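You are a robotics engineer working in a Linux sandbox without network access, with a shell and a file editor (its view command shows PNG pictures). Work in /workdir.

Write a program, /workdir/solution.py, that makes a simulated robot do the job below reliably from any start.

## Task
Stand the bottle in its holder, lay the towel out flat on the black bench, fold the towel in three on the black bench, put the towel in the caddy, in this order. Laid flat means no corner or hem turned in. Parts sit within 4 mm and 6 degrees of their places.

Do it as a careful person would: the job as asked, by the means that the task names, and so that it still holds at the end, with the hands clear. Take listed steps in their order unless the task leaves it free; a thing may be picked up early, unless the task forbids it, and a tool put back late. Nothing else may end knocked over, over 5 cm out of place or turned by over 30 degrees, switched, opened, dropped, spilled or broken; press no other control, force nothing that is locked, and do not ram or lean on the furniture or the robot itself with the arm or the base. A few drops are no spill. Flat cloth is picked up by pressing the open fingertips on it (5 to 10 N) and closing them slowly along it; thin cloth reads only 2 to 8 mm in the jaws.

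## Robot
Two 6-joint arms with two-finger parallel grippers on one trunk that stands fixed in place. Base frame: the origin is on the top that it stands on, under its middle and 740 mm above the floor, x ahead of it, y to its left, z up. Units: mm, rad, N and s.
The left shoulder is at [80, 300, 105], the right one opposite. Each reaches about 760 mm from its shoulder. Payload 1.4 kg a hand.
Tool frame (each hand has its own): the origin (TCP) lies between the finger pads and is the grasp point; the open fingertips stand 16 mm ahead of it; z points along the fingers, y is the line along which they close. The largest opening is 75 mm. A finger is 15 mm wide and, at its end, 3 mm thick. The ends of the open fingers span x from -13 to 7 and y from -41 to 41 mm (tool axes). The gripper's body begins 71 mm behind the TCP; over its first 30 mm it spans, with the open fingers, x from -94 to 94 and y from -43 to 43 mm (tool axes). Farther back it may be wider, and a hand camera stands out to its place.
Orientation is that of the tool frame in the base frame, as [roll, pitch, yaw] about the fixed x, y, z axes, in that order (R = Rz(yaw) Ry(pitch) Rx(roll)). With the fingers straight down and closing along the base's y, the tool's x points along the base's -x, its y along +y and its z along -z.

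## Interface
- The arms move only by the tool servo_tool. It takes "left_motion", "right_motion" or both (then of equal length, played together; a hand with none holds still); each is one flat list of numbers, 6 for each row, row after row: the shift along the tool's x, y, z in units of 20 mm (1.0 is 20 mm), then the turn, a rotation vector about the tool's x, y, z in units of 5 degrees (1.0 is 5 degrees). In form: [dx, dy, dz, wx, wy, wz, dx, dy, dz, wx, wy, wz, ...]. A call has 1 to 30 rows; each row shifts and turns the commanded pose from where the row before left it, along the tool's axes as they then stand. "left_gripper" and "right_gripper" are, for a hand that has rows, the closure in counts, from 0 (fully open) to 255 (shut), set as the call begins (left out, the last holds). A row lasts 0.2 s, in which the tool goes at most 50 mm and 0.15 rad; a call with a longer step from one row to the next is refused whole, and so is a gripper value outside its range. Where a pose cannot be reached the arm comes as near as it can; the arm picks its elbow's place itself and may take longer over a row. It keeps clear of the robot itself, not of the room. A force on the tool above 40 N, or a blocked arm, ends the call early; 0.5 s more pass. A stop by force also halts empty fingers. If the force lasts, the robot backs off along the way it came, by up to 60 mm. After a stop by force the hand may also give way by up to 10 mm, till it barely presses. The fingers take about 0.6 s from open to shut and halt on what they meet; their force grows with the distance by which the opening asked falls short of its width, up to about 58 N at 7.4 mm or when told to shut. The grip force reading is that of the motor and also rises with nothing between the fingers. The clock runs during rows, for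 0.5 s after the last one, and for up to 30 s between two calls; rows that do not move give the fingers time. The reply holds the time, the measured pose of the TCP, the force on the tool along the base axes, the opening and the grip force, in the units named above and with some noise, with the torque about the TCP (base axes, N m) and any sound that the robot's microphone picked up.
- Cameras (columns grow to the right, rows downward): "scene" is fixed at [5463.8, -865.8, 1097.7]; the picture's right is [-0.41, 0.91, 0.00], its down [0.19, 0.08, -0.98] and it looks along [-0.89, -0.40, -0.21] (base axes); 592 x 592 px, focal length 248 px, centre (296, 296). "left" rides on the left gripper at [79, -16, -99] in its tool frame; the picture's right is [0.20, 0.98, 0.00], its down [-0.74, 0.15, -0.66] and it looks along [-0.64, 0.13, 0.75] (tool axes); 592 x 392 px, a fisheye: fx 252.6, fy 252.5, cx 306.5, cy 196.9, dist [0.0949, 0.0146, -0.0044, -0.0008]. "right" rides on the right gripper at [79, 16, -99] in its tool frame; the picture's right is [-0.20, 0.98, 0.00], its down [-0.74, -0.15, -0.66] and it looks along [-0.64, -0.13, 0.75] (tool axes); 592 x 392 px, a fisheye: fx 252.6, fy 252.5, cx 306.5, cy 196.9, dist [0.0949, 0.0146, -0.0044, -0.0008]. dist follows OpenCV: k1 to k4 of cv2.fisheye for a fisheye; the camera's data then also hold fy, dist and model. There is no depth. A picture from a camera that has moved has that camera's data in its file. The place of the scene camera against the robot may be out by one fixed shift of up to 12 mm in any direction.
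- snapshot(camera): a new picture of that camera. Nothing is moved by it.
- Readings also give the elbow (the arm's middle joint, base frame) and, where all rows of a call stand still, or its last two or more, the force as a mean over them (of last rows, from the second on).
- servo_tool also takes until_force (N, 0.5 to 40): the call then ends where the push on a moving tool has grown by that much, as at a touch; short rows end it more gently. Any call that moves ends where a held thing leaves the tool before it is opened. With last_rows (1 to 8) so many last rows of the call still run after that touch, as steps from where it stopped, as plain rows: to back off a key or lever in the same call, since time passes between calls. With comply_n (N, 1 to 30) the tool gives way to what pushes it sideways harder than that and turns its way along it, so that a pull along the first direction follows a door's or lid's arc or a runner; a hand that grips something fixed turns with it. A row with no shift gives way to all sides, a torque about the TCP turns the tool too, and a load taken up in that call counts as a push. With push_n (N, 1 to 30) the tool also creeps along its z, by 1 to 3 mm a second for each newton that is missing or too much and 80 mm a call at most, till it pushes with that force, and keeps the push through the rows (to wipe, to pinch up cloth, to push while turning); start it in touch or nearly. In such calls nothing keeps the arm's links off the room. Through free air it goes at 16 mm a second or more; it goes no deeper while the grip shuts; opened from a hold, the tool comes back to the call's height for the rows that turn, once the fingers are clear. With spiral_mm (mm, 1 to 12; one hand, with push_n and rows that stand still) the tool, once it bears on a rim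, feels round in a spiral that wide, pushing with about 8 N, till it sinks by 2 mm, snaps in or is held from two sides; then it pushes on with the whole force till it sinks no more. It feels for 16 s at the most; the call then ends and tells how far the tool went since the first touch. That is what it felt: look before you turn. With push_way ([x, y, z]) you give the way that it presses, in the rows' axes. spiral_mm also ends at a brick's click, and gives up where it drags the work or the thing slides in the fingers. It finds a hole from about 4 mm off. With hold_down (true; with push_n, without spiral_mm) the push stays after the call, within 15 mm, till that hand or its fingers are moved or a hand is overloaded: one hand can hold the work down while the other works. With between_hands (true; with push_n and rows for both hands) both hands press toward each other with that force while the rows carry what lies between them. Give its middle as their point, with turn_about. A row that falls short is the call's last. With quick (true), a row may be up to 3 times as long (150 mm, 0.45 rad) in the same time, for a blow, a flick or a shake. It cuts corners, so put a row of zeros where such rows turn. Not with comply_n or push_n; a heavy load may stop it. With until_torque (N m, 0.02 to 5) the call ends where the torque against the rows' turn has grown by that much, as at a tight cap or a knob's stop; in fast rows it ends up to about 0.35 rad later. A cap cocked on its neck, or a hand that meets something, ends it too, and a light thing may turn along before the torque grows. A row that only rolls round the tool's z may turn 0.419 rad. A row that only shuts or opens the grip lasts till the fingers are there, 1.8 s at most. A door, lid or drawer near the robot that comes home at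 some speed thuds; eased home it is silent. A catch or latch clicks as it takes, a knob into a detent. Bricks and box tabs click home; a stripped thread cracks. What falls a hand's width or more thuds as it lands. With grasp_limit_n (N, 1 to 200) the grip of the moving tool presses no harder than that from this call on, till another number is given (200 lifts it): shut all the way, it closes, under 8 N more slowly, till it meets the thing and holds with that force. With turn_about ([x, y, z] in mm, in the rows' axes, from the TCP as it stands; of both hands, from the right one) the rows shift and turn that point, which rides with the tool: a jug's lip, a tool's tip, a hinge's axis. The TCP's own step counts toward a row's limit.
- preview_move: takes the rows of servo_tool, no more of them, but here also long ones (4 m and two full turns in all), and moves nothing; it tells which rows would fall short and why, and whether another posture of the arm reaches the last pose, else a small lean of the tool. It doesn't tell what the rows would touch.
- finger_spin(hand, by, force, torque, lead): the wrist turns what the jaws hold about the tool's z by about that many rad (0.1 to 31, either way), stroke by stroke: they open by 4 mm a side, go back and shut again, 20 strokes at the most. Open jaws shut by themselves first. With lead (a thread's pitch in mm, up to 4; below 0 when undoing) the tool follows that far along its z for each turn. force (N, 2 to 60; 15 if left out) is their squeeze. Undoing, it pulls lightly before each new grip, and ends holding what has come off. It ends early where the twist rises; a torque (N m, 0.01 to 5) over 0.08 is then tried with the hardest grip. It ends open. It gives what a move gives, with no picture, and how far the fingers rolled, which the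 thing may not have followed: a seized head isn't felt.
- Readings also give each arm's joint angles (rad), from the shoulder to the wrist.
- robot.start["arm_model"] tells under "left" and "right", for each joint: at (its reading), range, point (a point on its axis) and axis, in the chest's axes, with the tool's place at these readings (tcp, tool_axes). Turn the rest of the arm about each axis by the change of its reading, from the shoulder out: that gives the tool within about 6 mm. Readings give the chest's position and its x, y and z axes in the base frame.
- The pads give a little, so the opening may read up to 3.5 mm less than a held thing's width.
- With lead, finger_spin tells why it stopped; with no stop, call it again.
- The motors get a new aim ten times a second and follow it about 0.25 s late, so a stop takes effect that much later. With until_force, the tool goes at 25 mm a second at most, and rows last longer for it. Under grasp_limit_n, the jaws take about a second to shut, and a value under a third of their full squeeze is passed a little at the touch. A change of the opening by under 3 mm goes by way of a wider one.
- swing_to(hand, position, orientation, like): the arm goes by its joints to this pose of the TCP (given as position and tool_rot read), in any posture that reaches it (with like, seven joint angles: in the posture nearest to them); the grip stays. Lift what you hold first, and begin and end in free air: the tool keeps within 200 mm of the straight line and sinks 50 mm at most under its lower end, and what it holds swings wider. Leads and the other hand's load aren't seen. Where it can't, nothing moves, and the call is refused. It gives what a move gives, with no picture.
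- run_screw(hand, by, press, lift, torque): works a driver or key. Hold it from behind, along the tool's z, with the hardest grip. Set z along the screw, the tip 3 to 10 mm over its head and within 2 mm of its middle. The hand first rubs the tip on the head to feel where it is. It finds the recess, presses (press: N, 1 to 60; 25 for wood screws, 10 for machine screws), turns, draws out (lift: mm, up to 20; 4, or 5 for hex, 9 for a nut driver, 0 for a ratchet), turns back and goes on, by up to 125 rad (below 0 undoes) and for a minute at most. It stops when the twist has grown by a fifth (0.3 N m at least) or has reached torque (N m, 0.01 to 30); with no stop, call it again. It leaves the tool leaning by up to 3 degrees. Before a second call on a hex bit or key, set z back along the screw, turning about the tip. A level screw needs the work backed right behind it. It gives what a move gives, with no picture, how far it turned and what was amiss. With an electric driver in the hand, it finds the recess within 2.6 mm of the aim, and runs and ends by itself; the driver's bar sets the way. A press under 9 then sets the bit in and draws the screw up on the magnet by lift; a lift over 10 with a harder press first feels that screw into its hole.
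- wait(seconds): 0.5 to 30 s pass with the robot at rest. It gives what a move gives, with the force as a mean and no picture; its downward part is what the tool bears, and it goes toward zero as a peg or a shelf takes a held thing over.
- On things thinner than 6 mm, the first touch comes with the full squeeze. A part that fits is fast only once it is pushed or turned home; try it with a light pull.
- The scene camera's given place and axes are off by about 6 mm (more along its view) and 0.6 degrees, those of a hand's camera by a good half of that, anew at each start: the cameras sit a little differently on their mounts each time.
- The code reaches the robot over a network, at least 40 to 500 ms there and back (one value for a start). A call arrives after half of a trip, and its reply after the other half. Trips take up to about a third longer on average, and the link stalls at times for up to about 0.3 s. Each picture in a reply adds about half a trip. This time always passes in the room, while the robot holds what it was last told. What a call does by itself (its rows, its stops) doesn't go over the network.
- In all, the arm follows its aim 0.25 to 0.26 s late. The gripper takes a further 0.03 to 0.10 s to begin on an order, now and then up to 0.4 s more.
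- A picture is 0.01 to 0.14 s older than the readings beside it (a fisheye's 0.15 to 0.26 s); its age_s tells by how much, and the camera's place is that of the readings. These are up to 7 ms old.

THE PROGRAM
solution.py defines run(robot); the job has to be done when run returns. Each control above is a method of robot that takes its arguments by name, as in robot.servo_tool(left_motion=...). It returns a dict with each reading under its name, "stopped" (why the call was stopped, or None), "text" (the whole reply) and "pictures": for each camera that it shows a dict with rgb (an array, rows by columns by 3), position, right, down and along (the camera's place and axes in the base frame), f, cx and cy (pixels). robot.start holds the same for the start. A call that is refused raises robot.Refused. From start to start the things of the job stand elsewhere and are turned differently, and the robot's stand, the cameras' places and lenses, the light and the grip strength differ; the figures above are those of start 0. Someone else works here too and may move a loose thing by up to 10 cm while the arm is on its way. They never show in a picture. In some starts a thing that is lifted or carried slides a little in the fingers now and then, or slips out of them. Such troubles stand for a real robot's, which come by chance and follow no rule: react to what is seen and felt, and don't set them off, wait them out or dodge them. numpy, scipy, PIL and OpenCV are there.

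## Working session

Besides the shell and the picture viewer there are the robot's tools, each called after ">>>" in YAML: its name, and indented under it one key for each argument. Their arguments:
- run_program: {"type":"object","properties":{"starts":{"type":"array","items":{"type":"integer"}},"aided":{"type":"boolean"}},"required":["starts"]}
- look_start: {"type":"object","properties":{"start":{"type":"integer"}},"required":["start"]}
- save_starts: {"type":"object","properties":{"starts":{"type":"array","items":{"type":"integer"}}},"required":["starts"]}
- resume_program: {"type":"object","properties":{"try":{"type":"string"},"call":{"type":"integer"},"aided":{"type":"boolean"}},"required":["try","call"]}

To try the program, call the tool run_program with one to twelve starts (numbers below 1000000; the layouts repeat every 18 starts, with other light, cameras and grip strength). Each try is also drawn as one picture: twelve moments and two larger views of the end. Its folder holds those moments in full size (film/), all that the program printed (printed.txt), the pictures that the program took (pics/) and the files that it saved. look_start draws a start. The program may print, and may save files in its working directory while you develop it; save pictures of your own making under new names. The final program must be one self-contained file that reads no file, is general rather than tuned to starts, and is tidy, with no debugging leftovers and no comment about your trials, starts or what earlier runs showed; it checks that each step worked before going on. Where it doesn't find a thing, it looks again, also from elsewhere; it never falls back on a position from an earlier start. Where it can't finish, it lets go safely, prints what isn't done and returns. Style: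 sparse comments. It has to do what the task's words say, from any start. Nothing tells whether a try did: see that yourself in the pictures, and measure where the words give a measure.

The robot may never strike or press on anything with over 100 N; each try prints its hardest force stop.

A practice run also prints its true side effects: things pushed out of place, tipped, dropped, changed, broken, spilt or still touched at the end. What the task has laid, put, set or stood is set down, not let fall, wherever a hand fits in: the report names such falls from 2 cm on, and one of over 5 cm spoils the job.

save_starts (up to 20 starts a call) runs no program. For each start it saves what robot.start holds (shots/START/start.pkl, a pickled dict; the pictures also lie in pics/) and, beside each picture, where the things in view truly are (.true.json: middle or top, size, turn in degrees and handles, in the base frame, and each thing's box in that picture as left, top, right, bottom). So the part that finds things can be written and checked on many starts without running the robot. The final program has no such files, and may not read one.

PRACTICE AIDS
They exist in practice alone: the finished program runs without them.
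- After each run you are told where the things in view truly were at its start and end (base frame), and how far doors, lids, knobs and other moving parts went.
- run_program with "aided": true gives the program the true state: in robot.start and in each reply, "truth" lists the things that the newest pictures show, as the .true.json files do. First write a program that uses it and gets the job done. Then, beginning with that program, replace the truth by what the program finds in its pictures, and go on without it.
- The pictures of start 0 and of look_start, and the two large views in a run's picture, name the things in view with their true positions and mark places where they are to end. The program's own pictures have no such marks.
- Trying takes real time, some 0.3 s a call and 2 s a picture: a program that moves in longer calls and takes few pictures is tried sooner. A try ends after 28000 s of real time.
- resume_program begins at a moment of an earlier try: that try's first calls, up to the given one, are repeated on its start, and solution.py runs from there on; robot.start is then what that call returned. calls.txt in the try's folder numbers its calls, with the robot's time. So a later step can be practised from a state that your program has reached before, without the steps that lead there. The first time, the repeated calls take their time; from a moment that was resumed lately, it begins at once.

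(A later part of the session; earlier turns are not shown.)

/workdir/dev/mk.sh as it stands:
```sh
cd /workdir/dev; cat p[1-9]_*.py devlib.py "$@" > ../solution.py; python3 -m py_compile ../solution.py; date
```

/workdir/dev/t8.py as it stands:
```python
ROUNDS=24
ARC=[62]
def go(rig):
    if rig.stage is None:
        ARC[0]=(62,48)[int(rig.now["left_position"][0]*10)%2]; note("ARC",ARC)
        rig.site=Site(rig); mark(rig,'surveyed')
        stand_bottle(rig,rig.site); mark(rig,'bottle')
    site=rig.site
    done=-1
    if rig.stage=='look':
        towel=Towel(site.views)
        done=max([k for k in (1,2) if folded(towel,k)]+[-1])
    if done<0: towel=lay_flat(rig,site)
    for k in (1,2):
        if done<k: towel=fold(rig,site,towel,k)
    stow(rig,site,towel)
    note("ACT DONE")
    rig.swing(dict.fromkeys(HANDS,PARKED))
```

```bash
cd /workdir/dev; cat p3_bottle.py p4_cloth.py
```

```text
# ---------------------------------------------------------------- the work place

class Site:
    """What is known of the bench: its front edge, the holder, and which hand serves the caddy."""

    def __init__(self, rig):
        self.views = survey(rig)
        self.front = bench_front(self.views)
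        self.home = np.array([min(self.front - TOWEL / 2 - 6, 305), 0])
        self.holder = find_holder(self.views)
        if self.holder is None:
            self.find_holder(rig)
        self.main, self.helper = HANDS if self.holder[1] > 0 else HANDS[::-1]

    def find_holder(self, rig):
        for view in look_round(rig, (OVER_SIDE, OVER_MIDDLE)):
            holder = holder_in(view)
            if holder is not None:
                self.holder = holder[:2]
                return view
        raise Trouble("the holder is not to be seen")


def other(hand):
    return HANDS[1 - HANDS.index(hand)]


def look_from(rig, hand, posture):
    if rig.pose(other(hand))[0][1] * SIDE[hand] > -330 or min(rig.pose(h)[0][2] for h in HANDS) < 200:
        rig.swing({other(hand): ASIDE, hand: PARKED})
    rig.swing({hand: posture}, {hand: 0}, still=2)
    return rig.look(hand)


def look_round(rig, postures, hands=HANDS):
    """Views from these postures, then from others near them."""
    for shift in (0, -0.35, 0.35):
        for posture in postures:
            for hand in hands:
                yield look_from(rig, hand, posture + [shift, 0, 0, 0, 0, 0])
    rig.swing({hand: ASIDE for hand in HANDS})


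def backed(pose, distance):
    return pose[0] - pose[1][:, 2] * distance, pose[1]


def raised(pose, height):
    return pose[0] + UP * height, pose[1]


def eased(arm, pose, toward=None):
    """The pose, leant as far as the wrist needs: toward a direction, or else away from the arm's base."""
    for lean in range(0, 80, 3):
        leant = pose[0], tipped(pose[1], pose[0][:2] - arm.base if toward is None else toward, lean * DEG)
        if arm.solve(leant, margin=0.08) is not None:
            return leant
    if toward is None:
        raise Trouble("a place is out of reach")
    return eased(arm, (pose[0], tipped(pose[1], toward, 20 * DEG)))


def circling(arm, a, b):
    """Poses from a to b that keep to an arc round the arm's base."""
    ra, rb = a[0][:2] - arm.base, b[0][:2] - arm.base
    sweep = heading(rb) - heading(ra)
    back = turn(-UP * sweep)
    level = at(arm.base, 0) + back @ (b[0] - at(arm.base, 0)), back @ b[1]
    poses = []
    for t in np.linspace(0, 1, int(abs(sweep) / 0.25) + 2)[1:]:
        (point, R), on = between(a, level, t), turn(UP * sweep * t)
        poses.append((at(arm.base, 0) + on @ (point - at(arm.base, 0)), on @ R))
    return poses


# ---------------------------------------------------------------- the bottle

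GRIP_HEIGHT, CARRY_HEIGHT = 65.0, 74.0


def bottle_grip(foot, yaw, lean):
    R = facing(yaw, lean)
    return foot + UP * GRIP_HEIGHT + R @ TIP, R


def choose_grip(rig, hand, foot, room):
    """A (yaw, lean) from which this hand can take the standing bottle, or None."""
    arm, options = rig.arms[hand], []
    for lean in (30, 20):
        for swerve in range(-75, 76, 15):
            grip = heading(foot[:2] - arm.base) + swerve * DEG, lean * DEG
            pose = bottle_grip(foot, *grip)
            route = [backed(pose, 100), raised(pose, CARRY_HEIGHT), pose]
            joints = [arm.solve(p) for p in route]
            if all(q is not None for q in joints):
                gap = min(map(arm.mast_gap, joints))
                if gap > room:
                    options.append((abs(swerve) + 3 * abs(lean - 30) + 3 * max(0, 50 - gap), grip, route))
    for slack in (16, 6):
        for _, grip, route in sorted(options, key=lambda option: option[0])[:14]:
            if rig.clear({hand: route}, slack):
                return grip
    return None


class Held:
    """The bottle in a hand; foot and axis are in the tool's axes, from the fingertips."""

    def __init__(self, rig, hand, foot, axis):
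        self.rig, self.hand = rig, hand
        tip, R = rig.pose(hand)
        self.foot, self.axis = R.T @ (foot - tip), R.T @ axis

    def check(self):
        """Measure how the bottle sits in the fingers now."""
        if not 34 < self.rig.width(self.hand) < 46:
            raise Trouble("the bottle is not in the fingers")
        view = self.rig.look(self.hand)
        tip, R = self.rig.pose(self.hand)
        axis, side = R @ self.axis, R[:, 1]
        ahead, still = np.cross(side, axis), np.zeros(3)
        for doubt in (1, 2.5):
            bottle = Bottle(view, tip + R @ self.foot, axis,
                            [np.r_[ahead * 4 * doubt, still], np.r_[axis * 5 * doubt, still], np.r_[side * 2, still],
                             np.r_[-ahead * 6.5, ahead * 0.1] * doubt, np.r_[-side * 1.3, side * 0.02]])
            if bottle.strength > 0.42:
                self.foot, self.axis = R.T @ (bottle.foot - tip), R.T @ bottle.axis
                return view
        raise Trouble("the bottle is not seen in the fingers")

    def where(self):
        tip, R = self.rig.pose(self.hand)
        return tip + R @ self.foot

    def pose(self, foot, yaw=None):
        """The hand's pose that has the bottle upright with its foot there."""
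        R = self.rig.pose(self.hand)[1]
        R = turn(np.cross(R @ self.axis, UP) / np.sinc(np.arccos(min(1, R[2] @ self.axis)) / np.pi)) @ R
        if yaw is not None:
            R = turn(UP * wrapped(yaw + np.pi / 2 - heading(R[:, 1]))) @ R
        return foot - R @ self.foot, R

    def carry(self, place):
        rig, hand, arm = self.rig, self.hand, self.rig.arms[self.hand]
        rig.anchor([hand])
        lifted = eased(arm, self.pose(at(self.where(), CARRY_HEIGHT)))
        over = eased(arm, self.pose(at(place, CARRY_HEIGHT), heading(place - arm.base)))
        rig.move({hand: [lifted]}, 20)
        rig.settle({hand: lifted}, 8)
        rig.move({hand: circling(arm, lifted, over)}, still=1)
        return self.check()

    def lower(self, place, heights):
        for height in heights:
            self.rig.move({self.hand: [self.pose(at(place, height))]}, 10, still=1, exact=True)

    def release(self):
        rig, hand = self.rig, self.hand
        rig.grip({hand: 66})
        away = backed(rig.pose(hand), 100)
        rig.move({hand: [backed(rig.pose(hand), 30), eased(rig.arms[hand], away)]}, 20, still=1)
        rig.grip({hand: OPENING}, 2)
        return rig.look(hand)


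def take_bottle(rig, hand, foot, grip):
    """Close in on the bottle, looking at it on the way. Gives None if it has gone elsewhere."""
    rig.swing({hand: rig.arms[hand].solve(backed(bottle_grip(foot, *grip), 100))}, {hand: OPENING}, still=2)
    for distance, allowed in ((45, 15), (20, 8)):
        bottle = standing_bottle(rig.look(hand), foot[2], foot)
        if bottle is None or norm(bottle.foot[:2] - foot[:2]) > allowed:
            rig.move({hand: [backed(bottle_grip(foot, *grip), 100)]})
            return None, bottle
        foot = at(bottle.foot, foot[2])
        rig.move({hand: [backed(bottle_grip(foot, *grip), distance)]}, 20, still=1, exact=distance < 45)
    pose = bottle_grip(foot, *grip)
    rig.move({hand: [pose]}, 10, still=1, exact=True)
    rig.settle({hand: pose}, 3)
    rig.grip({hand: 0}, 6, grasp_limit_n=35)
    held = Held(rig, hand, foot, UP)
    held.check()
    return held, bottle


def free_spot(rig, site, near, hands):
    """A bare place on the bench that these hands reach."""
    spots = grid(140, site.front - 70, -340, 341, 10.0).reshape(-1, 3)[:, :2]
    reach = np.array([norm(spots - rig.arms[hand].base) for hand in hands])
    cloth = towel_points(site.views)
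    gap = norm(spots[:, None] - cloth[::max(1, len(cloth) // 500)]).min(1) if len(cloth) else np.full(len(spots), 99.0)
    fine = (reach.min(0) > 250) & (reach.max(0) < 530) & (norm(spots) > 230) & (gap > 45)
    if not fine.any():
        raise Trouble("there is no free place on the bench")
    cost = norm(spots - near[:2]) + 0.5 * reach.max(0) + 8 * np.maximum(0, 90 - gap)
    return spots[fine][np.argmin(cost[fine])]


def set_down(held, place):
    held.carry(place)
    held.lower(place, (25, 8, -1))
    for _ in range(2):
        if held.where()[2] > 2:
            held.lower(place, [-2])
    return standing_bottle(held.release(), 0, place)


def insert(rig, site, held):
    for _ in range(4):
        holder = holder_in(held.carry(site.holder))
        if holder is None:
            raise Trouble("the holder is not where it was")
        moved, site.holder = norm(holder[:2] - site.holder), holder[:2]
        if moved > 15:
            continue
        rim = holder[2]
        held.lower(holder, (rim + 16, rim + 6))
        rig.settle({held.hand: held.pose(at(holder, rim + 4))}, 2)
        held.lower(holder, (rim - 14, rim - RIM + FLOOR - 2))
        if held.where()[2] < rim - 20:
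            held.lower(holder, [rim - RIM + FLOOR - 2])
            held.check()
        if held.where()[2] < rim - RIM + FLOOR + 5:
            return standing_bottle(held.release(), FLOOR, holder)
    raise Trouble("the bottle does not go into the holder")


def locate_bottle(rig, site):
    site.views = []
    for view in look_round(rig, (OVER_MIDDLE, OVER_SIDE), (site.main, site.helper)):
        site.views.append(view)
        holder, bottle = holder_in(view), standing_bottle(view)
        if holder is not None:
            site.holder = holder[:2]
        if bottle is not None:
            return bottle.foot[:2]
    raise Trouble("the bottle is not to be seen")


def stand_bottle(rig, site):
    place = find_bottle(site.views)
    for _ in range(10):
        held = None
        try:
            if place is None:
                place = locate_bottle(rig, site)
            if norm(place - site.holder) < 8:
                return
            foot = at(place, 0)
            for hand, room in ((site.main, 35), (site.helper, 5), (site.main, 5)):
                rig.swing({hand: PARKED if rig.pose(hand)[0][2] > 200 else rig.aim(hand), other(hand): ASIDE})
                grip = choose_grip(rig, hand, foot, room)
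                if grip:
                    break
            else:
                raise Trouble("the bottle is out of reach")
            note("grip", hand, np.array(grip) / DEG, foot)
            held, seen = take_bottle(rig, hand, foot, grip)
            if held and hand == site.main:
                seen = insert(rig, site, held)
            elif held:
                seen = set_down(held, free_spot(rig, site, place, HANDS))
            place = None if seen is None else seen.foot[:2]
            note("seen", place, site.holder)
        except Trouble as trouble:
            print("bottle:", trouble)
            place = None
            let_go(rig, site, held)
    raise Trouble("the bottle is not in its holder")


def let_go(rig, site, held=None):
    """Put down what the hands hold and lift them clear."""
    for _ in range(2):
        try:
            if held and 34 < rig.width(held.hand) < 46:
                set_down(held, free_spot(rig, site, held.where(), [held.hand]))
            elif rig.laden:
                lower_towel(rig, site)
        except Trouble as trouble:
            print("letting go:", trouble)
    rig.grip({hand: 60 for hand in HANDS})
    rig.laden.clear()
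    for hand in sorted(HANDS, key=lambda hand: -SIDE[hand] * rig.pose(hand)[0][1]) * 2:
        withdraw(rig, hand)


def withdraw(rig, hand):
    """Lift the hand clear: back along its fingers or, where the robot's body is in the way, outward first."""
    arm = rig.arms[hand]
    for outward in (0, 40, 40):
        point, R = rig.pose(hand)
        if point[2] < 120:
            point = point + (at(unit(point[:2] - arm.base) * outward, 8) if outward else -40 * R[:, 2])
            with suppress(Trouble):
                rig.move({hand: [eased(arm, (at(point, z), R)) for z in (point[2], 140)]}, 20)
    try:
        rig.swing({hand: ASIDE})
    except Trouble:
        rig.jump(hand, ASIDE)


# ---------------------------------------------------------------- handling cloth

def hover(rig, spots, height, width):
    """Bring the fingertips over these (place, tool axes)."""
    rig.swing({hand: rig.arms[hand].solve(eased(rig.arms[hand], (at(p, height), R))) for hand, (p, R) in spots.items()},
              dict.fromkeys(spots, width), still=1)


def approachable(rig, spots, height, slack):
    """Whether the hands can come down on these (place, tool axes) from a height."""
    try:
        return rig.clear({hand: [eased(rig.arms[hand], (at(p, height), R)), (at(p, 5), R)]
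                          for hand, (p, R) in spots.items()}, slack)
    except Trouble:
        return False


def press(rig, spots, newtons, strokes=None, height=0):
    """Set the fingertips down at these (place, tool axes), then draw them through the strokes' shifts."""
    rig.move({hand: [(at(p, height + 18), R)] for hand, (p, R) in spots.items()}, 20, still=1)
    aims = {hand: p + np.clip(p - rig.pose(hand)[0][:2], -8, 8) for hand, (p, R) in spots.items()}
    down = rig.plan({hand: [(at(aims[hand], height - 1), R)] for hand, (_, R) in spots.items()}, 10)
    along = down and rig.plan({hand: [(at(aims[hand] + shift, height - 1), R) for shift in (strokes[hand] if strokes else [0])]
                               for hand, (_, R) in spots.items()}, 7, {hand: down[hand][-1] for hand in spots})
    if not along:
        raise Trouble("a place on the towel is out of reach")
    rig.play({hand: down[hand] + [rig.arms[hand].pushing(q, -UP * newtons[hand]) for q in down[hand][-1:] * 2 + along[hand]]
              for hand in spots}, still=1)


def lift_off(rig, hands, height=45):
    """Take the push off without sliding, and rise."""
    poses = {hand: rig.pose(hand) for hand in hands}
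    rig.move({hand: [raised(pose, 4), eased(rig.arms[hand], (at(pose[0], height), pose[1]))]
              for hand, pose in poses.items()}, 20)


def holding(rig, hand):
    return 0.25 < rig.width(hand) < 20


def check_hold(rig):
    if not all(holding(rig, hand) for hand in rig.laden):
        raise Trouble("the towel is not in the fingers")


def pinch(rig, spots, height=0):
    press(rig, spots, dict.fromkeys(spots, 7), height=height)
    rig.grip(dict.fromkeys(spots, 0), 8, grasp_limit_n=200)
    rig.laden = set(spots)
    note("pinched", [rig.width(hand) for hand in spots])
    check_hold(rig)


def release(rig, width):
    rig.grip(dict.fromkeys(rig.laden, width))
    rig.laden = set()


def lower_towel(rig, site):
    """Bring the pinched towel back over the free bench and down onto it."""
    poses = {hand: rig.pose(hand) for hand in rig.laden}
    for hand, (point, R) in poses.items():
        if point[1] * SIDE[hand] > 300 and point[2] > 35:
            arm = rig.arms[hand]
            place = arm.base + unit(point[:2] - arm.base) * max(300, norm(point[:2] - arm.base))
            up = eased(arm, (at(place, HANG_HEIGHT), R))
            back = eased(arm, (at(site.home, HANG_HEIGHT), turn(UP * (heading(site.home - arm.base) - heading(place - arm.base))) @ R))
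            rig.move({hand: [up] + circling(arm, up, back)})
            poses[hand] = back
    if max(point[2] for point, _ in poses.values()) > 35:
        places = {hand: np.clip(point[:2], [190, -190], [min(site.front - 170, 330), 190]) for hand, (point, _) in poses.items()}
        rig.move({hand: [eased(rig.arms[hand], (at(places[hand], 25), R))] for hand, (_, R) in poses.items()}, 24)
    rig.laden = set()


def see_towel(rig, site):
    """The towel from above, with more views for as long as a part of it is hidden."""
    rig.swing(dict.fromkeys(HANDS, OVERVIEW), dict.fromkeys(HANDS, 0), still=2)
    site.views = [rig.look(hand) for hand in HANDS]
    rig.laden = {view.hand for view in site.views if holding(rig, view.hand) and red_in_fingers(view)}
    if rig.laden:
        raise Trouble("the towel clings to the fingers")
    towel, more = Towel(site.views), look_round(rig, [OVER_MIDDLE])
    while not towel.whole() and len(site.views) < 8:
        site.views.append(next(more))
        towel = Towel(site.views)
    tw(rig, 'look'); mark(rig, 'look')
    if towel.area < 0.08:
        raise Trouble("the towel is not to be seen on the bench")
    return towel


def work_axes(arm, place, yaw, lean):
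    """Tool axes about this heading for work at a place on the bench, or None."""
    for swerve in (0, 15, -15, 35, -35):
        for leant in (lean, min(33, lean + 10), max(3, lean - 7)):
            R = facing(yaw + swerve * DEG, leant * DEG)
            joints = [arm.solve((at(place, z), R), margin=0.06) for z in (0, 25)]
            if all(q is not None for q in joints) and norm(place - arm.base) > 160 + leant and arm.mast_gap(joints[0]) > 8:
                return R
    return None


class Corner:
    """A corner of the towel, and how a hand pinches the hem beside it."""

    def __init__(self, tip, outward, toward):
        self.tip, self.outward, self.axes = tip, outward, None
        side = np.sign(left_of(-outward) @ toward)
        self.along, self.inward = (way(heading(-outward) + k * side * 45 * DEG) for k in (1, -1))
        self.yaw = heading(toward) + np.clip(wrapped(heading(self.along) - heading(toward)), -0.3, 0.3)

    def place(self):
        return self.tip + 14 * self.along + 8 * self.inward


def spots_of(corners):
    return {hand: (corner.place(), corner.axes) for hand, corner in corners.items()}


def hem_grips(rig, ends):
    """For the two (tip, outward) ends of a hem, each hand's Corner; None if the hands cannot take them."""
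    ends = sorted(ends, key=lambda end: -end[0][1])
    span = ends[1][0] - ends[0][0]
    if abs(span[1]) < 0.45 * norm(span):
        return None
    corners = {hand: Corner(*end, span * SIDE[hand]) for hand, end in zip(HANDS, ends)}
    least = np.interp(norm(span) - 28, [100, 150, 210, 265], [29, 22, 14, 7])
    for more in ((0, 0), (6, 6), (-6, 12), (12, -6), (12, 12), (20, 20)):
        for (hand, corner), extra in zip(corners.items(), more):
            corner.axes = work_axes(rig.arms[hand], corner.place(), corner.yaw, min(33, least + extra))
        if all(corner.axes is not None for corner in corners.values()) and approachable(rig, spots_of(corners), 70, 8):
            return corners
    return None


def take_hem(rig, corners, within=35):
    """Pinch a hem at both ends, after a close look at each."""
    hover(rig, spots_of(corners), 70, 40)
    for hand, corner in corners.items():
        tip = Towel([rig.look(hand)]).tip_near(corner.tip, corner.outward, within)
        note("corner", hand, corner.tip, tip)
        if tip is None:
            raise Trouble("the towel's corner is not where it was")
        corner.tip = tip
    pinch(rig, spots_of(corners))


def within_reach(rig, hand, place):
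    for centre, room in ((rig.arms[hand].base, 175), (0, 125)):
        place = centre + unit(place - centre) * max(room, norm(place - centre))
    return place


def hands_for(place):
    return HANDS if place[1] > 0 else HANDS[::-1]


def stroke(rig, tracks, newtons):
    """Draw shut fingers over the towel, each hand along its places. Tells whether the arms had room for it."""
    starts, ends, shifts = {}, {}, {}
    for hand, places in tracks.items():
        arm, places = rig.arms[hand], np.array([within_reach(rig, hand, place) for place in places])
        apart = np.array(tracks.get(other(hand), 3 * places - 2 * arm.base)) - places
        radial = heading(places.mean(0) - arm.base)
        yaw = radial + np.clip(wrapped(heading(apart.mean(0)) - radial), -1, 1)
        lean = np.clip(norm(places - arm.base).min() - 170, 3, np.interp(norm(apart).min(), [130, 270], [28, 10]))
        R = eased(arm, (at(max(places, key=lambda p: norm(p - arm.base)), 18), facing(yaw, lean * DEG)))[1]
        starts[hand], ends[hand] = ((p - R[:2, 0] * min(5, lean / 2), R) for p in places[[0, -1]])
        shifts[hand] = places[1:] - places[0]
    if not (approachable(rig, starts, 50, 6) and approachable(rig, ends, 20, 3)):
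        return False
    hover(rig, starts, 50, 0)
    press(rig, starts, newtons, shifts)
    note("stroked", {hand: (np.array(tracks[hand]).round().astype(int).tolist(), rig.pose(hand)[0]) for hand in tracks})
    lift_off(rig, tracks)
    return True
```

```bash
cd /workdir/dev; cat p5_flat.py; cat off.py seq.py bay.py acts.sh nt.sh; sh mk.sh t8.py
```

```text
# ---------------------------------------------------------------- laying the towel flat

def pair(x, half, z, lean):
    """Both hands' poses on a hem that runs across the bench."""
    return {hand: (np.array([x, SIDE[hand] * half, z]), facing(-SIDE[hand] * 90 * DEG, lean * DEG)) for hand in HANDS}


def move_pair(rig, poses, pace=30, still=0):
    rig.move({hand: [eased(rig.arms[hand], pose[hand]) for pose in poses] for hand in HANDS}, pace, still=still)


def pull_taut(rig, x):
    """Raise the pinched hem and part the hands until it holds them back. Gives half their distance."""
    reached = min(norm(rig.pose("left")[0] - rig.pose("right")[0]) / 2, 130)
    move_pair(rig, [{hand: raised(rig.pose(hand), 25) for hand in HANDS},
                    pair(x, reached, 70, np.interp(reached, [60, 110], [32, 18]))], 20)
    for half in [half for half in (103, 118, 133, 148) if half > reached + 5]:
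        move_pair(rig, [pair(x, half, 70, 18)], 10, still=2)
        reached = (rig.pose("left")[0][1] - rig.pose("right")[0][1]) / 2
        if reached < half - 8:
            break
    check_hold(rig)
    return reached


def spread(rig, site, corners):
    """Hang the towel taut from one hem and lay it down, trailing toward the robot."""
    take_hem(rig, corners)
    left, right = corners["left"], corners["right"]
    flipped = left_of(right.tip - left.tip) @ (left.inward + right.inward) < 0
    x, near = np.clip((left.tip[0] + right.tip[0]) / 2, 240, 380), np.clip(site.front - 285, 152, 175)
    half, run = pull_taut(rig, x) + 4, min(375, site.front + 20 - near)
    lean = np.interp(half, [80, 100, 135], [28, 20, 9])
    move_pair(rig, [pair((x + near + run) / 2, half, 190, lean + 5), pair(near + run, half, 315, lean)], still=2)
    path = [(run, 0, np.interp(run, [265, 380], [240, 295])), (265, 0, 240), (140, 0, 130), (30, 4, 25), (0, 7, 8)]
    move_pair(rig, [pair(near + ahead, half - slack, z, lean) for ahead, slack, z in path], 24, still=1)
    note("laid", "flipped" if flipped else "straight", round(half), round(lean)); tw(rig, 'laid')
    release(rig, 16 if flipped else 36)
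    if flipped:
        move_pair(rig, [pair(near - 18, half - 4, 10, lean)], 10)
    lift_off(rig, HANDS, 110)


def wipe_out(rig, sheet, gap):
    """Wipe a turned-over hem outward, along the weave, while the other hand holds the towel."""
    parts = sheet.axes @ gap.inward
    k = int(abs(parts[1]) > 2 * abs(parts[0]))
    into = sheet.axes[k] * np.sign(parts[k])
    line = np.clip(sheet.local(gap.edge), 11 - sheet.half, sheet.half - 11)
    line[k] = -np.sign(parts[k]) * sheet.half[k]
    rim = sheet.point(line)
    start = rim + into * max((gap.edge + gap.inward * (gap.depth - 6) - rim) @ into, 28)
    aside = -sheet.axes[1 - k] * np.sign(line[1 - k])
    for offset in (0, 40, 80):
        for distance in (230, 270):
            held = rim + into * distance + aside * offset
            for hand in hands_for(1.5 * start - held):
                if stroke(rig, {hand: [start, rim - into * 25], other(hand): [held, held]}, {hand: 1.5, other(hand): 7}):
                    return
    raise Trouble("an edge of the towel is out of reach")


def flatten(rig, sheet, gap):
    """Open the fingers on the towel: the inner one holds it while the outer one sweeps a raised edge down."""
    place, opening = gap.edge + gap.inward * (gap.depth + 6), 2 * gap.depth + 12
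    for hand in hands_for(place):
        arm = rig.arms[hand]
        radial = heading(place - arm.base)
        R = work_axes(arm, place, radial + wrapped(heading(gap.inward) + np.pi / 2 - radial, np.pi), 4)
        if R is None:
            continue
        spots = {hand: (place, tipped(R, -gap.inward, 4 * DEG))}
        if approachable(rig, spots, 50, 10):
            hover(rig, spots, 50, 0)
            press(rig, spots, {hand: 4})
            point, R = arm.pose(rig.aim(hand))
            rig.move({hand: [(point - at(gap.inward, 0) * opening * 0.6, R)]}, 20, {hand: opening}, still=1)
            return lift_off(rig, [hand])
    raise Trouble("an edge of the towel is out of reach")


def drag(rig, towel, centre):
    """Draw the towel by its leading side toward this place."""
    points = PLANE[shrunk(towel.mask, 18)][::50, :2]
    for ahead in (60, 0, -60) if len(points) else ():
        start = points[np.argmin(norm(points - towel.centre - unit(centre - towel.centre) * ahead))]
        for hand in hands_for(start):
            if stroke(rig, {hand: [start, start + centre - towel.centre]}, {hand: 2}):
                return
    raise Trouble("the towel is out of reach")


def slide(rig, towel, centre, angle):
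    """Slide the towel's middle to this place with both hands, turning it by the angle."""
    shift, steps = centre - towel.centre, np.linspace(0, 1, 2 + int(abs(angle) / 0.3))
    room = PLANE[shrunk(towel.mask, 28)][::20, :2] - towel.centre
    for ahead in (50 * unit(shift)[0] * (abs(angle) < 0.5), 0, 50) if len(room) else ():
        tracks = {}
        for hand in HANDS:
            grip = room[np.argmin(norm(room - [ahead, 0] - SIDE[hand] * 110 * way(np.pi / 2 - angle / 2)))]
            tracks[hand] = np.array([towel.centre + shift * t + turn(UP * angle * t)[:2, :2] @ grip for t in steps])
            tracks[hand][-1] += 6 * unit(tracks[hand][-1] - tracks[hand][-2])
        if stroke(rig, tracks, dict.fromkeys(HANDS, 2)):
            return
    drag(rig, towel, centre)


def misplaced(rig, site, sheet, slack=0):
    room = min(norm(corner - rig.arms[hand].base) for hand, corner in zip(HANDS, sheet.corners))
    beyond = sheet.towel.outline[:, 0].max() - min(site.front + 1, 500)
    return max(162 - room, beyond, abs(sheet.yaw) / DEG - 9, abs(sheet.centre[1]) - 40) > slack


def open_out(rig, site, towel):
    """Lay a crumpled towel out from its best hem, or bring it where the hands have room."""
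    hems = towel.hems()[:8]
    for quality, *ends in hems:
        if quality < 0.5 * hems[0][0] and norm(towel.centre - site.home) > 40:
            break
        corners = hem_grips(rig, [(towel.outline[i], outward) for _, i, outward in ends])
        if corners:
            return spread(rig, site, corners)
    note("drag", towel.centre)
    drag(rig, towel, site.home)


def lay_anew(rig, site, sheet):
    """Lay a mostly open towel again from a sound hem, turning that to the far side if need be. Tells whether it did."""
    near, right, far, left = map(sheet.worst, range(4))
    note("sides", np.array([near, right, far, left]))
    if min(near, far) > 45 and min(left, right) < 0.6 * min(near, far):
        angle = (np.pi / 2 if right < left else -np.pi / 2) - sheet.yaw
        slide(rig, sheet.towel, np.minimum(site.home, [site.front - 175, 0]), angle)
        return False
    corners = hem_grips(rig, [sheet.tip(k) for k in ((0, 1) if far > max(45, near) else (2, 3))])
    if corners:
        spread(rig, site, corners)
    else:
        slide(rig, sheet.towel, site.home, -sheet.yaw)
    return bool(corners)


class Smoothing:
    """What has been tried on the towel's faults since it was last laid, and what is left to try."""

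    def __init__(self, allowance):
        self.treated, self.slides, self.allowance = [], 0, allowance

    def failures(self, sheet, gap):
        return sum(norm(gap.edge - sheet.centre - place) < 50 and gap.depth > 0.7 * before for place, before in self.treated)

    def remedy(self, sheet, gap, rolled):
        """The next thing to do about a fault, or None."""
        if gap.depth < 20:
            remedies = [flatten] if gap.depth < 10.5 else [flatten, wipe_out, flatten]
        else:
            remedies = [wipe_out] * 2 if sheet.local(gap.edge)[0] < -50 and (rolled or gap.depth < 38) else []
        return (remedies[self.failures(sheet, gap):] + [None])[0]

    def choose(self, sheet):
        """The (remedy, fault) to try next; (None, None) if the towel is flat, and no remedy if it has to be laid anew."""
        faults = sheet.faults()
        rolled = [gap for gap in faults if gap.depth > 20 and gap.inward @ sheet.axes[0] > 0.9]
        options = [(self.remedy(sheet, gap, rolled), gap) for gap in rolled + faults]
        options = [(remedy, gap) for remedy, gap in options if remedy or gap.depth > self.allowance]
        return min(options, key=lambda option: option[0] is flatten, default=(None, None))


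def lay_flat(rig, site):
    smoothing = Smoothing(12)
    for _ in range(ROUNDS):
        try:
            towel = see_towel(rig, site)
            if towel.area < 0.6:
                smoothing = Smoothing(12)
                note("ACT open")
                open_out(rig, site, towel)
                continue
            sheet = Sheet(towel)
            remedy, gap = smoothing.choose(sheet)
            if gap and not remedy:
                note("ACT again", round(gap.depth))
                if lay_anew(rig, site, sheet):
                    smoothing = Smoothing(min(16, smoothing.allowance + 2))
            elif smoothing.slides < 3 and misplaced(rig, site, sheet, 15 if gap else 0):
                smoothing.slides += 1
                note("ACT slide", sheet.centre, round(sheet.yaw / DEG))
                slide(rig, towel, site.home + towel.centre - sheet.centre, -sheet.yaw)
            elif gap:
                note("ACT", remedy.__name__.split("_")[0], round(gap.depth), gap.edge)
                smoothing.treated.append((gap.edge - sheet.centre, gap.depth))
                remedy(rig, sheet, gap)
            else:
                note("ACT flat")
                return towel
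        except Trouble as trouble:
            print("laying the towel out:", trouble)
            let_go(rig, site)
    raise Trouble("the towel does not lie flat")
import pickle,sys,glob,os,json
from PIL import Image
exec(open('/workdir/dev/p1_core.py').read())
for _f in sorted(glob.glob('/workdir/dev/p[2-9]_*.py')): exec(open(_f).read())
exec(open('/workdir/dev/devlib.py').read())
def rdir(run): return glob.glob(f'/workdir/runs/{run}')[0]
def load(run,call=None,light=False):
    d=rdir(run); call=call or max(int(f.split('_')[-1][:-4]) for f in glob.glob(d+'/state_*.pkl'))
    return _load(f'{d}/state_{call}.pkl',None,light)
def log(run): return pickle.load(open(rdir(run)+'/log.pkl','rb'))
def views(run,rig=None):
    rig=rig or load(run); L=log(run); out=[]; now=L[0][2]
    for i,(n,k,r) in enumerate(L):
        if n=='snapshot':
            h=k['camera']
            if h in HANDS and h+'_joint angles' in now:
                v=View(r['pictures'][h],h,rig.arms[h],np.array(now[h+'_joint angles'])[JOINTS],now[h+'_gripper_width']); v.truth=r.get('truth'); v.i=i; v.width=now[h+'_gripper_width']; out.append(v)
        elif 'left_position' in r: now=r
    return out
def save(im,name='m'): Image.fromarray(np.clip(im,0,255).astype(np.uint8)).save(f'/workdir/pics/{name}.png')
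def tile(ims,cols):
    h=max(i.shape[0] for i in ims);w=max(i.shape[1] for i in ims)
    W=np.zeros((((len(ims)+cols-1)//cols)*h,cols*w,3))
    for k,i in enumerate(ims):
        if i.ndim==2: i=np.dstack([i]*3)
        W[(k//cols)*h:(k//cols)*h+i.shape[0],(k%cols)*w:(k%cols)*w+i.shape[1]]=i
    return W
def topdown(v,x0=60,x1=480,y0=-230,y1=230,step=0.5,z=1.0,truth=True):
    G=grid(x0,x1,y0,y1,step,z); im=np.ascontiguousarray(v.sample(v.rgb,G)[::-1,::-1]).clip(0,255).astype(np.uint8)
    px=lambda p:(int((y1-step-p[1])/step),int((x1-step-p[0])/step))
    for t in (getattr(v,'truth',None) or []) if truth else []:
        for c in t.get('own_corners',[]): cv2.circle(im,px(c),3,(0,255,0),1)
    return im
def fused(V,x0=60,x1=500,y0=-220,y1=220,step=0.8,gain=1.25):
    G=grid(x0,x1,y0,y1,step,1.5); t=0;W=0
    for v in V:
        w=(v.sample(shrunk(v.free,3),G)+1e-4)*(400*v.eye[2]/np.sum((G-v.eye)**2,2))**6; t=t+v.sample(v.rgb,G)*w[...,None]; W=W+w
    im=np.ascontiguousarray((gain*t/W[...,None])[::-1,::-1]).clip(0,255).astype(np.uint8)
    return im,(lambda p:(int((y1-step-p[1])/step),int((x1-step-p[0])/step)))
def overviews(run):
    V=views(run); return [(a,b) for a,b in zip(V,V[1:]) if b.i==a.i+1 and a.hand=='left' and b.hand=='right' and abs(a.read-OVERVIEW).max()<0.1 and abs(b.read-OVERVIEW).max()<0.1]
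def label(im,t): cv2.putText(im,str(t),(4,14),0,0.5,(255,255,255)); return im
def runs(r): return sorted((os.path.basename(d) for d in glob.glob(f'/workdir/runs/{r}_start*')),key=lambda s:int(s.split('start')[1]))
# seq.py step cols RUN_startN[:slice] ... : every look with the action that followed
from off import *
import re
ims=[]
for run in sys.argv[3:]:
    run,_,rng=run.partition(':'); txt=open(rdir(run)+'/notes.txt').read()
    acts={int(m[1]):m[2] for m in re.finditer(r'#(\d+) t=\S+ (?:ACT )?((?<=ACT ).*|DONE)',txt)}
    calls=[int(m[1]) for m in re.finditer(r'#(\d+) t=\S+ MARK look',txt)]
    for c in eval(f'calls[{rng or ":"}]'):
        try: o=load(run,c,light=True).site.views
        except Exception as e: print(run,c,e); continue
        T=Towel(o); im,px=fused(o,90,490,-200,200,float(sys.argv[1]))
        if 0.28<T.area<0.75 and acts.get(c,'').split()[:1] in (['fold'],['stow'],[]):
            S=Sheet(T,T.area*TOWEL); cv2.polylines(im,[np.array([px(c) for c in S.corners])],True,(0,200,0),1); cv2.putText(im,f'{T.area*TOWEL:.0f} m{S.misfit:.0f}',px(S.centre+[0,30]),0,0.45,(255,255,0))
        elif T.area>0.6:
            S=Sheet(T); cv2.polylines(im,[np.array([px(c) for c in S.corners])],True,(0,200,0),1); done=[]
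            for d,e,w in S.faults():
                if d>4 and all(norm(e-q)>70 for q in done): done.append(e); cv2.putText(im,f'{d:.0f}',px(e+unit(S.centre-e)*35+[0,8]),0,0.45,(255,255,0))
        ims.append(label(im,f"{run.split('start')[1]} #{c} "+' '.join(acts.get(c,'').split()[:2])))
save(tile(ims,int(sys.argv[2])))
# bay.py RUN cols: the last view of the caddy from above
from off import *
ims=[]
for run in runs(sys.argv[1]):
    txt=open(rdir(run)+'/notes.txt').read()
    if 'MARK bay' not in txt: continue
    V=views(run); 
    v=[v for v in V if abs(v.read-OVER_SIDE)[1:].max()<0.1][-1]
    c=Caddy([v],standing_bottle(v,FLOOR).foot[:2])
    G=grid(c.bay[0]-190,c.bay[0]+190,c.bay[1]-110,c.bay[1]+110,0.66,10)
    im=np.ascontiguousarray(np.swapaxes(v.sample(v.rgb,G),0,1)[::-1]).clip(0,255).astype(np.uint8)
    ims.append(label(im,run))
save(tile(ims,int(sys.argv[2])))
for d in $(ls -d /workdir/runs/$1_start* | sort -t t -k3 -n); do echo "${d##*start}: $(grep -E 'ACT|look TOWEL|DONE' $d/notes.txt | sed -E 's/.*TOWEL.*open 0?\.?([0-9.]+) top.*/(\1)/; s/.*ACT ([a-z]+) ?([0-9]*).*/\1\2/; s/.*DONE/DONE/' | tr '\n' ' ')"; done
# nt.sh RUN "starts" pattern
for s in $2; do echo "== $s"; grep -E "$3" /workdir/runs/$1_start$s/notes.txt | sed 's/array//g; s/np.float64//g; s/  */ /g' | cut -c1-${4:-200}; done
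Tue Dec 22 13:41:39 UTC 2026
```

>>> run_program:
  starts: [0,1,2,3,4,5,6,9,10,11,13,14]
  aided: true

```text
start 0: the program ran to its end; ended at 247 s after 130 calls; force stops 0; side effects: none; picture: runs/050_start0/film.png
truly, at the start (base frame, mm): towel middle [386.0, -12.0, 12.0], its own corners [[404.0, -58.0, 2.0], [459.0, -6.0, 1.0], [274.0, 15.0, 1.0], [295.0, -132.0, 1.0]], 36% lying open; black bench top [175.0, 300.0, 0.0], turned 90.0 degrees; caddy top [315.0, 600.0, 4.0], turned 90.0 degrees; caddy middle [315.0, 630.0, 21.0], turned 90.0 degrees
truly, at the end (base frame, mm): towel middle [335.0, 13.0, 3.0], its own corners [[367.0, -133.0, 12.0], [360.0, 156.0, 15.0], [435.0, 155.0, 15.0], [428.0, -134.0, 11.0]], 60% lying open; black bench top [175.0, 300.0, 0.0], turned 90.0 degrees; caddy top [315.0, 600.0, 4.0], turned 90.0 degrees
TROUBLE the towel is not neatly folded

start 1: the program ran to its end; ended at 320 s after 174 calls; force stops 0; side effects: none; picture: runs/050_start1/film.png
truly, at the start (base frame, mm): lens cleaner bottle middle [81.0, -135.0, 53.0], turned 73.0 degrees; towel middle [292.0, -38.0, 18.0], its own corners [[319.0, -73.0, 4.0], [369.0, -13.0, 1.0], [189.0, 4.0, 1.0], [198.0, -153.0, 1.0]], 30% lying open; caddy top [265.0, 500.0, 4.0], turned 90.0 degrees; caddy middle [265.0, 530.0, 21.0], turned 90.0 degrees
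truly, at the end (base frame, mm): lens cleaner bottle middle [304.0, 608.0, 57.0], turned -172.0 degrees; towel middle [344.0, 6.0, 3.0], its own corners [[373.0, -140.0, 3.0], [373.0, 141.0, 4.0], [439.0, 152.0, 1.0], [447.0, -133.0, 9.0]], 61% lying open; black bench top [125.0, 200.0, 0.0], turned 90.0 degrees; caddy top [265.0, 499.0, 4.0], turned 90.0 degrees
TROUBLE the towel is not neatly folded

start 2: the program ran to its end; ended at 225 s after 122 calls; force stops 0; side effects: none; picture: runs/050_start2/film.png
truly, at the start (base frame, mm): lens cleaner bottle middle [423.0, 70.0, 53.0], turned 75.0 degrees; towel middle [119.0, -116.0, 14.0], its own corners [[84.0, -51.0, 1.0], [49.0, -119.0, 1.0], [236.0, -140.0, 1.0], [206.0, -3.0, 1.0]], 35% lying open; black bench top [275.0, -300.0, 0.0], turned -90.0 degrees; caddy top [135.0, -600.0, 4.0], turned -90.0 degrees; caddy middle [135.0, -630.0, 21.0], turned -90.0 degrees
truly, at the end (base frame, mm): towel middle [348.0, -2.0, 3.0], its own corners [[453.0, 143.0, 1.0], [439.0, -143.0, 9.0], [377.0, -147.0, 7.0], [384.0, 139.0, 5.0]], 61% lying open; black bench top [275.0, -300.0, 0.0], turned -90.0 degrees; caddy top [135.0, -599.0, 4.0], turned -90.0 degrees
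TROUBLE the towel is not neatly folded

start 3: the program ran to its end; ended at 409 s after 198 calls; force stops 0; side effects: none; picture: runs/050_start3/film.png
truly, at the start (base frame, mm): towel middle [292.0, -21.0, 15.0], its own corners [[326.0, -70.0, 3.0], [370.0, -13.0, 1.0], [182.0, 22.0, 1.0], [166.0, -104.0, 1.0]], 35% lying open; black bench top [75.0, 250.0, 0.0], turned 90.0 degrees; caddy top [215.0, 550.0, 4.0], turned 90.0 degrees; caddy middle [215.0, 580.0, 21.0], turned 90.0 degrees
truly, at the end (base frame, mm): towel middle [319.0, 4.0, 3.0], its own corners [[340.0, 150.0, 4.0], [417.0, 150.0, 9.0], [421.0, -142.0, 4.0], [337.0, -138.0, 17.0]], 60% lying open; black bench top [75.0, 250.0, 0.0], turned 90.0 degrees; caddy top [215.0, 549.0, 4.0], turned 90.0 degrees
TROUBLE the towel is not neatly folded

start 4: the program ran to its end; ended at 323 s after 141 calls; force stops 0; side effects: none; picture: runs/050_start4/film.png
truly, at the start (base frame, mm): lens cleaner bottle middle [220.0, -204.0, 53.0], turned -42.0 degrees; towel middle [311.0, 50.0, 12.0], its own corners [[397.0, -31.0, 1.0], [381.0, 57.0, 1.0], [199.0, 90.0, 1.0], [199.0, -56.0, 1.0]], 40% lying open; black bench top [175.0, 250.0, 0.0], turned 90.0 degrees; caddy top [315.0, 550.0, 4.0], turned 90.0 degrees; caddy middle [315.0, 580.0, 21.0], turned 90.0 degrees
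truly, at the end (base frame, mm): lens cleaner bottle middle [355.0, 657.0, 57.0], turned 78.0 degrees; towel middle [339.0, 8.0, 3.0], its own corners [[368.0, -142.0, 5.0], [370.0, 149.0, 3.0], [437.0, 151.0, 10.0], [433.0, -135.0, 13.0]], 60% lying open; black bench top [175.0, 250.0, 0.0], turned 90.0 degrees; caddy top [315.0, 550.0, 4.0], turned 90.0 degrees
TROUBLE the towel is not neatly folded

start 5: the program ran to its end; ended at 248 s after 115 calls; force stops 0; side effects: none; picture: runs/050_start5/film.png
truly, at the start (base frame, mm): lens cleaner bottle middle [422.0, 44.0, 53.0], turned -133.0 degrees; towel middle [147.0, -73.0, 16.0], its own corners [[115.0, -23.0, 3.0], [58.0, -72.0, 1.0], [248.0, -126.0, 1.0], [253.0, 22.0, 2.0]], 34% lying open; black bench top [275.0, -300.0, 0.0], turned -90.0 degrees; caddy top [135.0, -600.0, 4.0], turned -90.0 degrees; caddy middle [135.0, -630.0, 21.0], turned -90.0 degrees
truly, at the end (base frame, mm): towel middle [348.0, 13.0, 2.0], its own corners [[446.0, 160.0, 5.0], [444.0, -129.0, 9.0], [380.0, -131.0, 7.0], [375.0, 151.0, 11.0]], 61% lying open; black bench top [275.0, -300.0, 0.0], turned -90.0 degrees; caddy top [135.0, -600.0, 4.0], turned -90.0 degrees
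TROUBLE the towel is not neatly folded

start 6: the program ran to its end; ended at 297 s after 148 calls; force stops 0; side effects: none; picture: runs/050_start6/film.png
truly, at the start (base frame, mm): towel middle [366.0, -135.0, 15.0], its own corners [[430.0, -158.0, 12.0], [433.0, -81.0, 1.0], [221.0, -106.0, 1.0], [310.0, -275.0, 2.0]], 33% lying open; black bench top [175.0, 150.0, 0.0], turned 90.0 degrees; caddy top [315.0, 450.0, 4.0], turned 90.0 degrees; caddy middle [315.0, 480.0, 21.0], turned 90.0 degrees
truly, at the end (base frame, mm): towel middle [324.0, -3.0, 3.0], its own corners [[430.0, -148.0, 1.0], [417.0, 139.0, 1.0], [338.0, 146.0, 18.0], [348.0, -145.0, 18.0]], 61% lying open; black bench top [175.0, 150.0, 0.0], turned 90.0 degrees; caddy top [315.0, 449.0, 4.0], turned 90.0 degrees; caddy middle [315.0, 480.0, 21.0], turned 90.0 degrees
bottle: a move was stopped (stopped in row 4 (right hand): the held thing left the tool; the commanded pose is now the measured one)
TROUBLE the towel is not neatly folded

start 9: the program ran to its end; ended at 318 s after 153 calls; force stops 0; side effects: none; picture: runs/050_start9/film.png
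truly, at the start (base frame, mm): towel middle [326.0, -79.0, 15.0], its own corners [[346.0, -102.0, 1.0], [410.0, -74.0, 1.0], [229.0, -32.0, 1.0], [194.0, -166.0, 1.0]], 36% lying open; black bench top [125.0, 200.0, 0.0], turned 90.0 degrees; caddy top [265.0, 500.0, 4.0], turned 90.0 degrees; caddy middle [265.0, 530.0, 21.0], turned 90.0 degrees
truly, at the end (base frame, mm): towel middle [336.0, 14.0, 2.0], its own corners [[377.0, -128.0, 3.0], [362.0, 154.0, 17.0], [434.0, 163.0, 3.0], [433.0, -132.0, 6.0]], 61% lying open; black bench top [125.0, 200.0, 0.0], turned 90.0 degrees; caddy top [265.0, 500.0, 4.0], turned 90.0 degrees
TROUBLE the towel is not neatly folded

start 10: the program ran to its end; ended at 352 s after 160 calls; force stops 0; side effects: none; picture: runs/050_start10/film.png
truly, at the start (base frame, mm): towel middle [262.0, 47.0, 19.0], its own corners [[283.0, 6.0, 5.0], [338.0, 62.0, 1.0], [159.0, 78.0, 1.0], [157.0, -60.0, 1.0]], 33% lying open; black bench top [125.0, 300.0, 0.0], turned 90.0 degrees; caddy top [265.0, 600.0, 4.0], turned 90.0 degrees; caddy middle [265.0, 630.0, 21.0], turned 90.0 degrees
truly, at the end (base frame, mm): towel middle [330.0, 16.0, 2.0], its own corners [[371.0, -129.0, 3.0], [350.0, 151.0, 3.0], [417.0, 166.0, 11.0], [429.0, -126.0, 14.0]], 61% lying open; black bench top [125.0, 300.0, 0.0], turned 90.0 degrees; caddy top [265.0, 599.0, 4.0], turned 90.0 degrees
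TROUBLE the towel is not neatly folded

start 11: the program ran to its end; ended at 466 s after 252 calls; force stops 0; side effects: none; picture: runs/050_start11/film.png
truly, at the start (base frame, mm): towel middle [300.0, 84.0, 14.0], its own corners [[340.0, 62.0, 1.0], [380.0, 117.0, 1.0], [195.0, 112.0, 1.0], [205.0, -46.0, 1.0]], 36% lying open; black bench top [125.0, 300.0, 0.0], turned 90.0 degrees; caddy top [265.0, 600.0, 4.0], turned 90.0 degrees; caddy middle [265.0, 630.0, 21.0], turned 90.0 degrees
truly, at the end (base frame, mm): towel middle [352.0, 11.0, 4.0], its own corners [[364.0, 155.0, 5.0], [430.0, 162.0, 9.0], [456.0, -129.0, 1.0], [385.0, -130.0, 20.0]], 59% lying open; black bench top [125.0, 300.0, 0.0], turned 90.0 degrees; caddy top [265.0, 599.0, 4.0], turned 90.0 degrees
bottle: a move was stopped (stopped in row 4 (left hand): the held thing left the tool; the commanded pose is now the measured one)
bottle: a move was stopped (stopped in row 4 (left hand): the held thing left the tool; the commanded pose is now the measured one)
TROUBLE the towel is not neatly folded

start 13: the program ran to its end; ended at 415 s after 186 calls; force stops 0; side effects: none; picture: runs/050_start13/film.png
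truly, at the start (base frame, mm): towel middle [373.0, 45.0, 13.0], its own corners [[397.0, -24.0, 1.0], [461.0, 27.0, 1.0], [272.0, 104.0, 1.0], [260.0, -50.0, 1.0]], 38% lying open; black bench top [175.0, 300.0, 0.0], turned 90.0 degrees; caddy top [315.0, 600.0, 4.0], turned 90.0 degrees; caddy middle [315.0, 630.0, 21.0], turned 90.0 degrees
truly, at the end (base frame, mm): towel middle [334.0, -13.0, 3.0], its own corners [[362.0, 136.0, 8.0], [438.0, 129.0, 7.0], [424.0, -164.0, 1.0], [357.0, -156.0, 17.0]], 60% lying open; black bench top [175.0, 300.0, 0.0], turned 90.0 degrees; caddy top [315.0, 600.0, 4.0], turned 90.0 degrees
laying the towel out: an edge of the towel is out of reach
laying the towel out: an edge of the towel is out of reach
TROUBLE the towel is not neatly folded

start 14: the program ran to its end; ended at 646 s after 321 calls; force stops 0; side effects: none; picture: runs/050_start14/film.png
truly, at the start (base frame, mm): towel middle [289.0, 92.0, 12.0], its own corners [[315.0, 66.0, 1.0], [377.0, 107.0, 1.0], [184.0, 121.0, 1.0], [214.0, -36.0, 1.0]], 41% lying open; black bench top [125.0, 300.0, 0.0], turned 90.0 degrees; caddy top [265.0, 600.0, 4.0], turned 90.0 degrees; caddy middle [265.0, 630.0, 21.0], turned 90.0 degrees
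truly, at the end (base frame, mm): towel middle [339.0, 8.0, 3.0], its own corners [[367.0, 150.0, 19.0], [430.0, 152.0, 15.0], [441.0, -131.0, 1.0], [363.0, -134.0, 19.0]], 61% lying open; black bench top [125.0, 300.0, 0.0], turned 90.0 degrees; caddy top [265.0, 600.0, 4.0], turned 90.0 degrees
bottle: a move was stopped (stopped in row 4 (right hand): the held thing left the tool; the commanded pose is now the measured one)
bottle: a move was stopped (stopped in row 1 (left hand): the held thing left the tool; the commanded pose is now the measured one)
TROUBLE the towel is not neatly folded
```

```bash
cd /workdir/dev; sh acts.sh 050; sh nt.sh 050 "0 1 2 3 4" "ARC|folded|shift|over|ACT fold" 230; python3 seq.py 0.9 4 050_start0:-3: 050_start1:-3: 050_start2:-3: 050_start3:-3:
```

```text
0: (36) open (92) again57 (95) flatten10 (95) flatten9 (95) flat fold1 (6) 
1: (3) open (92) again62 (97) flatten11 (98) flatten10 (97) flatten11 (98) flatten8 (97) flat fold1 (61) 
2: (35) open (98) slide (98) flatten12 (98) flatten9 (98) flat fold1 (61) 
3: (35) open (74) slide (74) wipe26 (75) again89 (61) open (98) flatten9 (98) flatten8 (98) slide (98) flat fold1 (6) 
4: (4) open (93) again60 (97) flatten12 (98) flatten9 (98) flatten8 (98) flat fold1 (6) 
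5: (34) open (95) again46 (99) flatten10 (98) flat fold1 (61) 
6: (33) open (97) flatten8 (97) flatten8 (97) flat fold1 (61) 
9: (36) open (93) again55 (99) flatten10 (99) flatten8 (99) flat fold1 (61) 
10: (33) open (9) slide (93) again55 (98) flatten10 (98) flatten10 (98) flatten11 (98) flatten8 (98) flat fold1 (61) 
11: (36) open (69) slide (7) wipe31 (73) again102 (69) wipe78 (82) slide (84) wipe51 (84) wipe50 (84) again50 (97) flatten11 (97) flat fold1 (59) 
13: (38) open (7) slide (7) wipe27 (78) again78 (8) wipe81 (8) wipe81 (8) again81 (96) flatten8 (96) flatten10 (97) flatten7 (97) flat fold1 (6) 
14: (41) open (72) slide (7) wipe28 (76) again101 (72) slide (73) wipe92 (76) wipe53 (86) wipe46 (87) slide (89) wipe36 (9) wipe30 (9) again29 (98) flatten16 (98) wipe12 (99) flat fold1 (61) 
== 0
#0 t=0.0 ARC [48]
#112 t=210.7 folded 0 287 6.5
#112 t=210.7 ACT fold 1
#122 t=227.6 shift 62 -3.0
#123 t=227.6 shift 60 -0.8
#124 t=230.6 over [([ 1.5, -3.3, 1.3]), ([ 0.4, -0.1, -0.2])] [(-0.44), (-0.47)]
#124 t=230.6 over TOWEL [[342, -138, 18], [332, 158, 13], [435, 154, 16], [428, -134, 11]] open 0.6 top 27.0
#130 t=246.4 folded 1 175 None
#130 t=246.4 folded 0 175 None
 raise Trouble("the towel is not neatly folded")
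<run_path>.Trouble: the towel is not neatly folded
== 1
#0 t=0.0 ARC [48]
#156 t=287.1 folded 0 288 5.3
#156 t=287.1 ACT fold 1
#166 t=304.4 shift 63 -3.9
#167 t=304.4 shift 61 4.5
#168 t=307.5 over [([ 1.7, -2.8, 0.5]), ([-1.8, 3.3, -0.2])] [(-0.5), (-0.48)]
#168 t=307.5 over TOWEL [[352, -138, 27], [347, 142, 25], [439, 152, 1], [447, -133, 9]] open 0.61 top 30.0
#174 t=320.0 folded 1 175 None
#174 t=320.0 folded 0 175 None
 raise Trouble("the towel is not neatly folded")
<run_path>.Trouble: the towel is not neatly folded
== 2
#0 t=0.0 ARC [62]
#102 t=192.1 folded 0 288 6.3
#102 t=192.1 ACT fold 1
#112 t=209.0 shift 60 -2.2
#113 t=209.0 shift 64 -0.6
#116 t=213.9 over [([ 1.9, -1.3, -0.5]), ([0.7, 3.4, 0.9])] [(-0.42), (-0.46)]
#116 t=213.9 over TOWEL [[452, 143, 1], [439, -143, 9], [351, -150, 26], [351, 146, 19]] open 0.61 top 26.0
#122 t=225.1 folded 1 176 None
#122 t=225.1 folded 0 176 None
 raise Trouble("the towel is not neatly folded")
<run_path>.Trouble: the towel is not neatly folded
== 3
#0 t=0.0 ARC [48]
#180 t=369.6 folded 0 291 7.2
#180 t=369.6 ACT fold 1
#190 t=388.8 shift 61 -8.5
#191 t=388.8 shift 61 0.7
#192 t=392.5 over [([3.5, 0.2, 0.7]), ([ 2.2, 0.4, -0.2])] [(-0.48), (-0.47)]
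#192 t=392.5 over TOWEL [[322, 143, 21], [415, 150, 9], [420, -143, 4], [321, -142, 6]] open 0.61 top 30.0
#198 t=408.6 folded 1 180 None
#198 t=408.6 folded 0 180 None
 raise Trouble("the towel is not neatly folded")
<run_path>.Trouble: the towel is not neatly folded
== 4
#0 t=0.0 ARC [62]
#122 t=282.4 folded 0 295 2.5
#122 t=282.4 ACT fold 1
#132 t=303.6 shift 61 -2.1
#133 t=303.6 shift 60 6.4
#135 t=309.0 over [([ 1.6, -2.7, 1.6]), ([-1.4, 1.9, -1. ])] [(-0.49), (-0.46)]
#135 t=309.0 over TOWEL [[343, -145, 21], [340, 147, 24], [437, 151, 10], [433, -135, 13]] open 0.6 top 27.0
#141 t=321.5 folded 1 176 None
#141 t=321.5 folded 0 176 None
 raise Trouble("the towel is not neatly folded")
<run_path>.Trouble: the towel is not neatly folded
```

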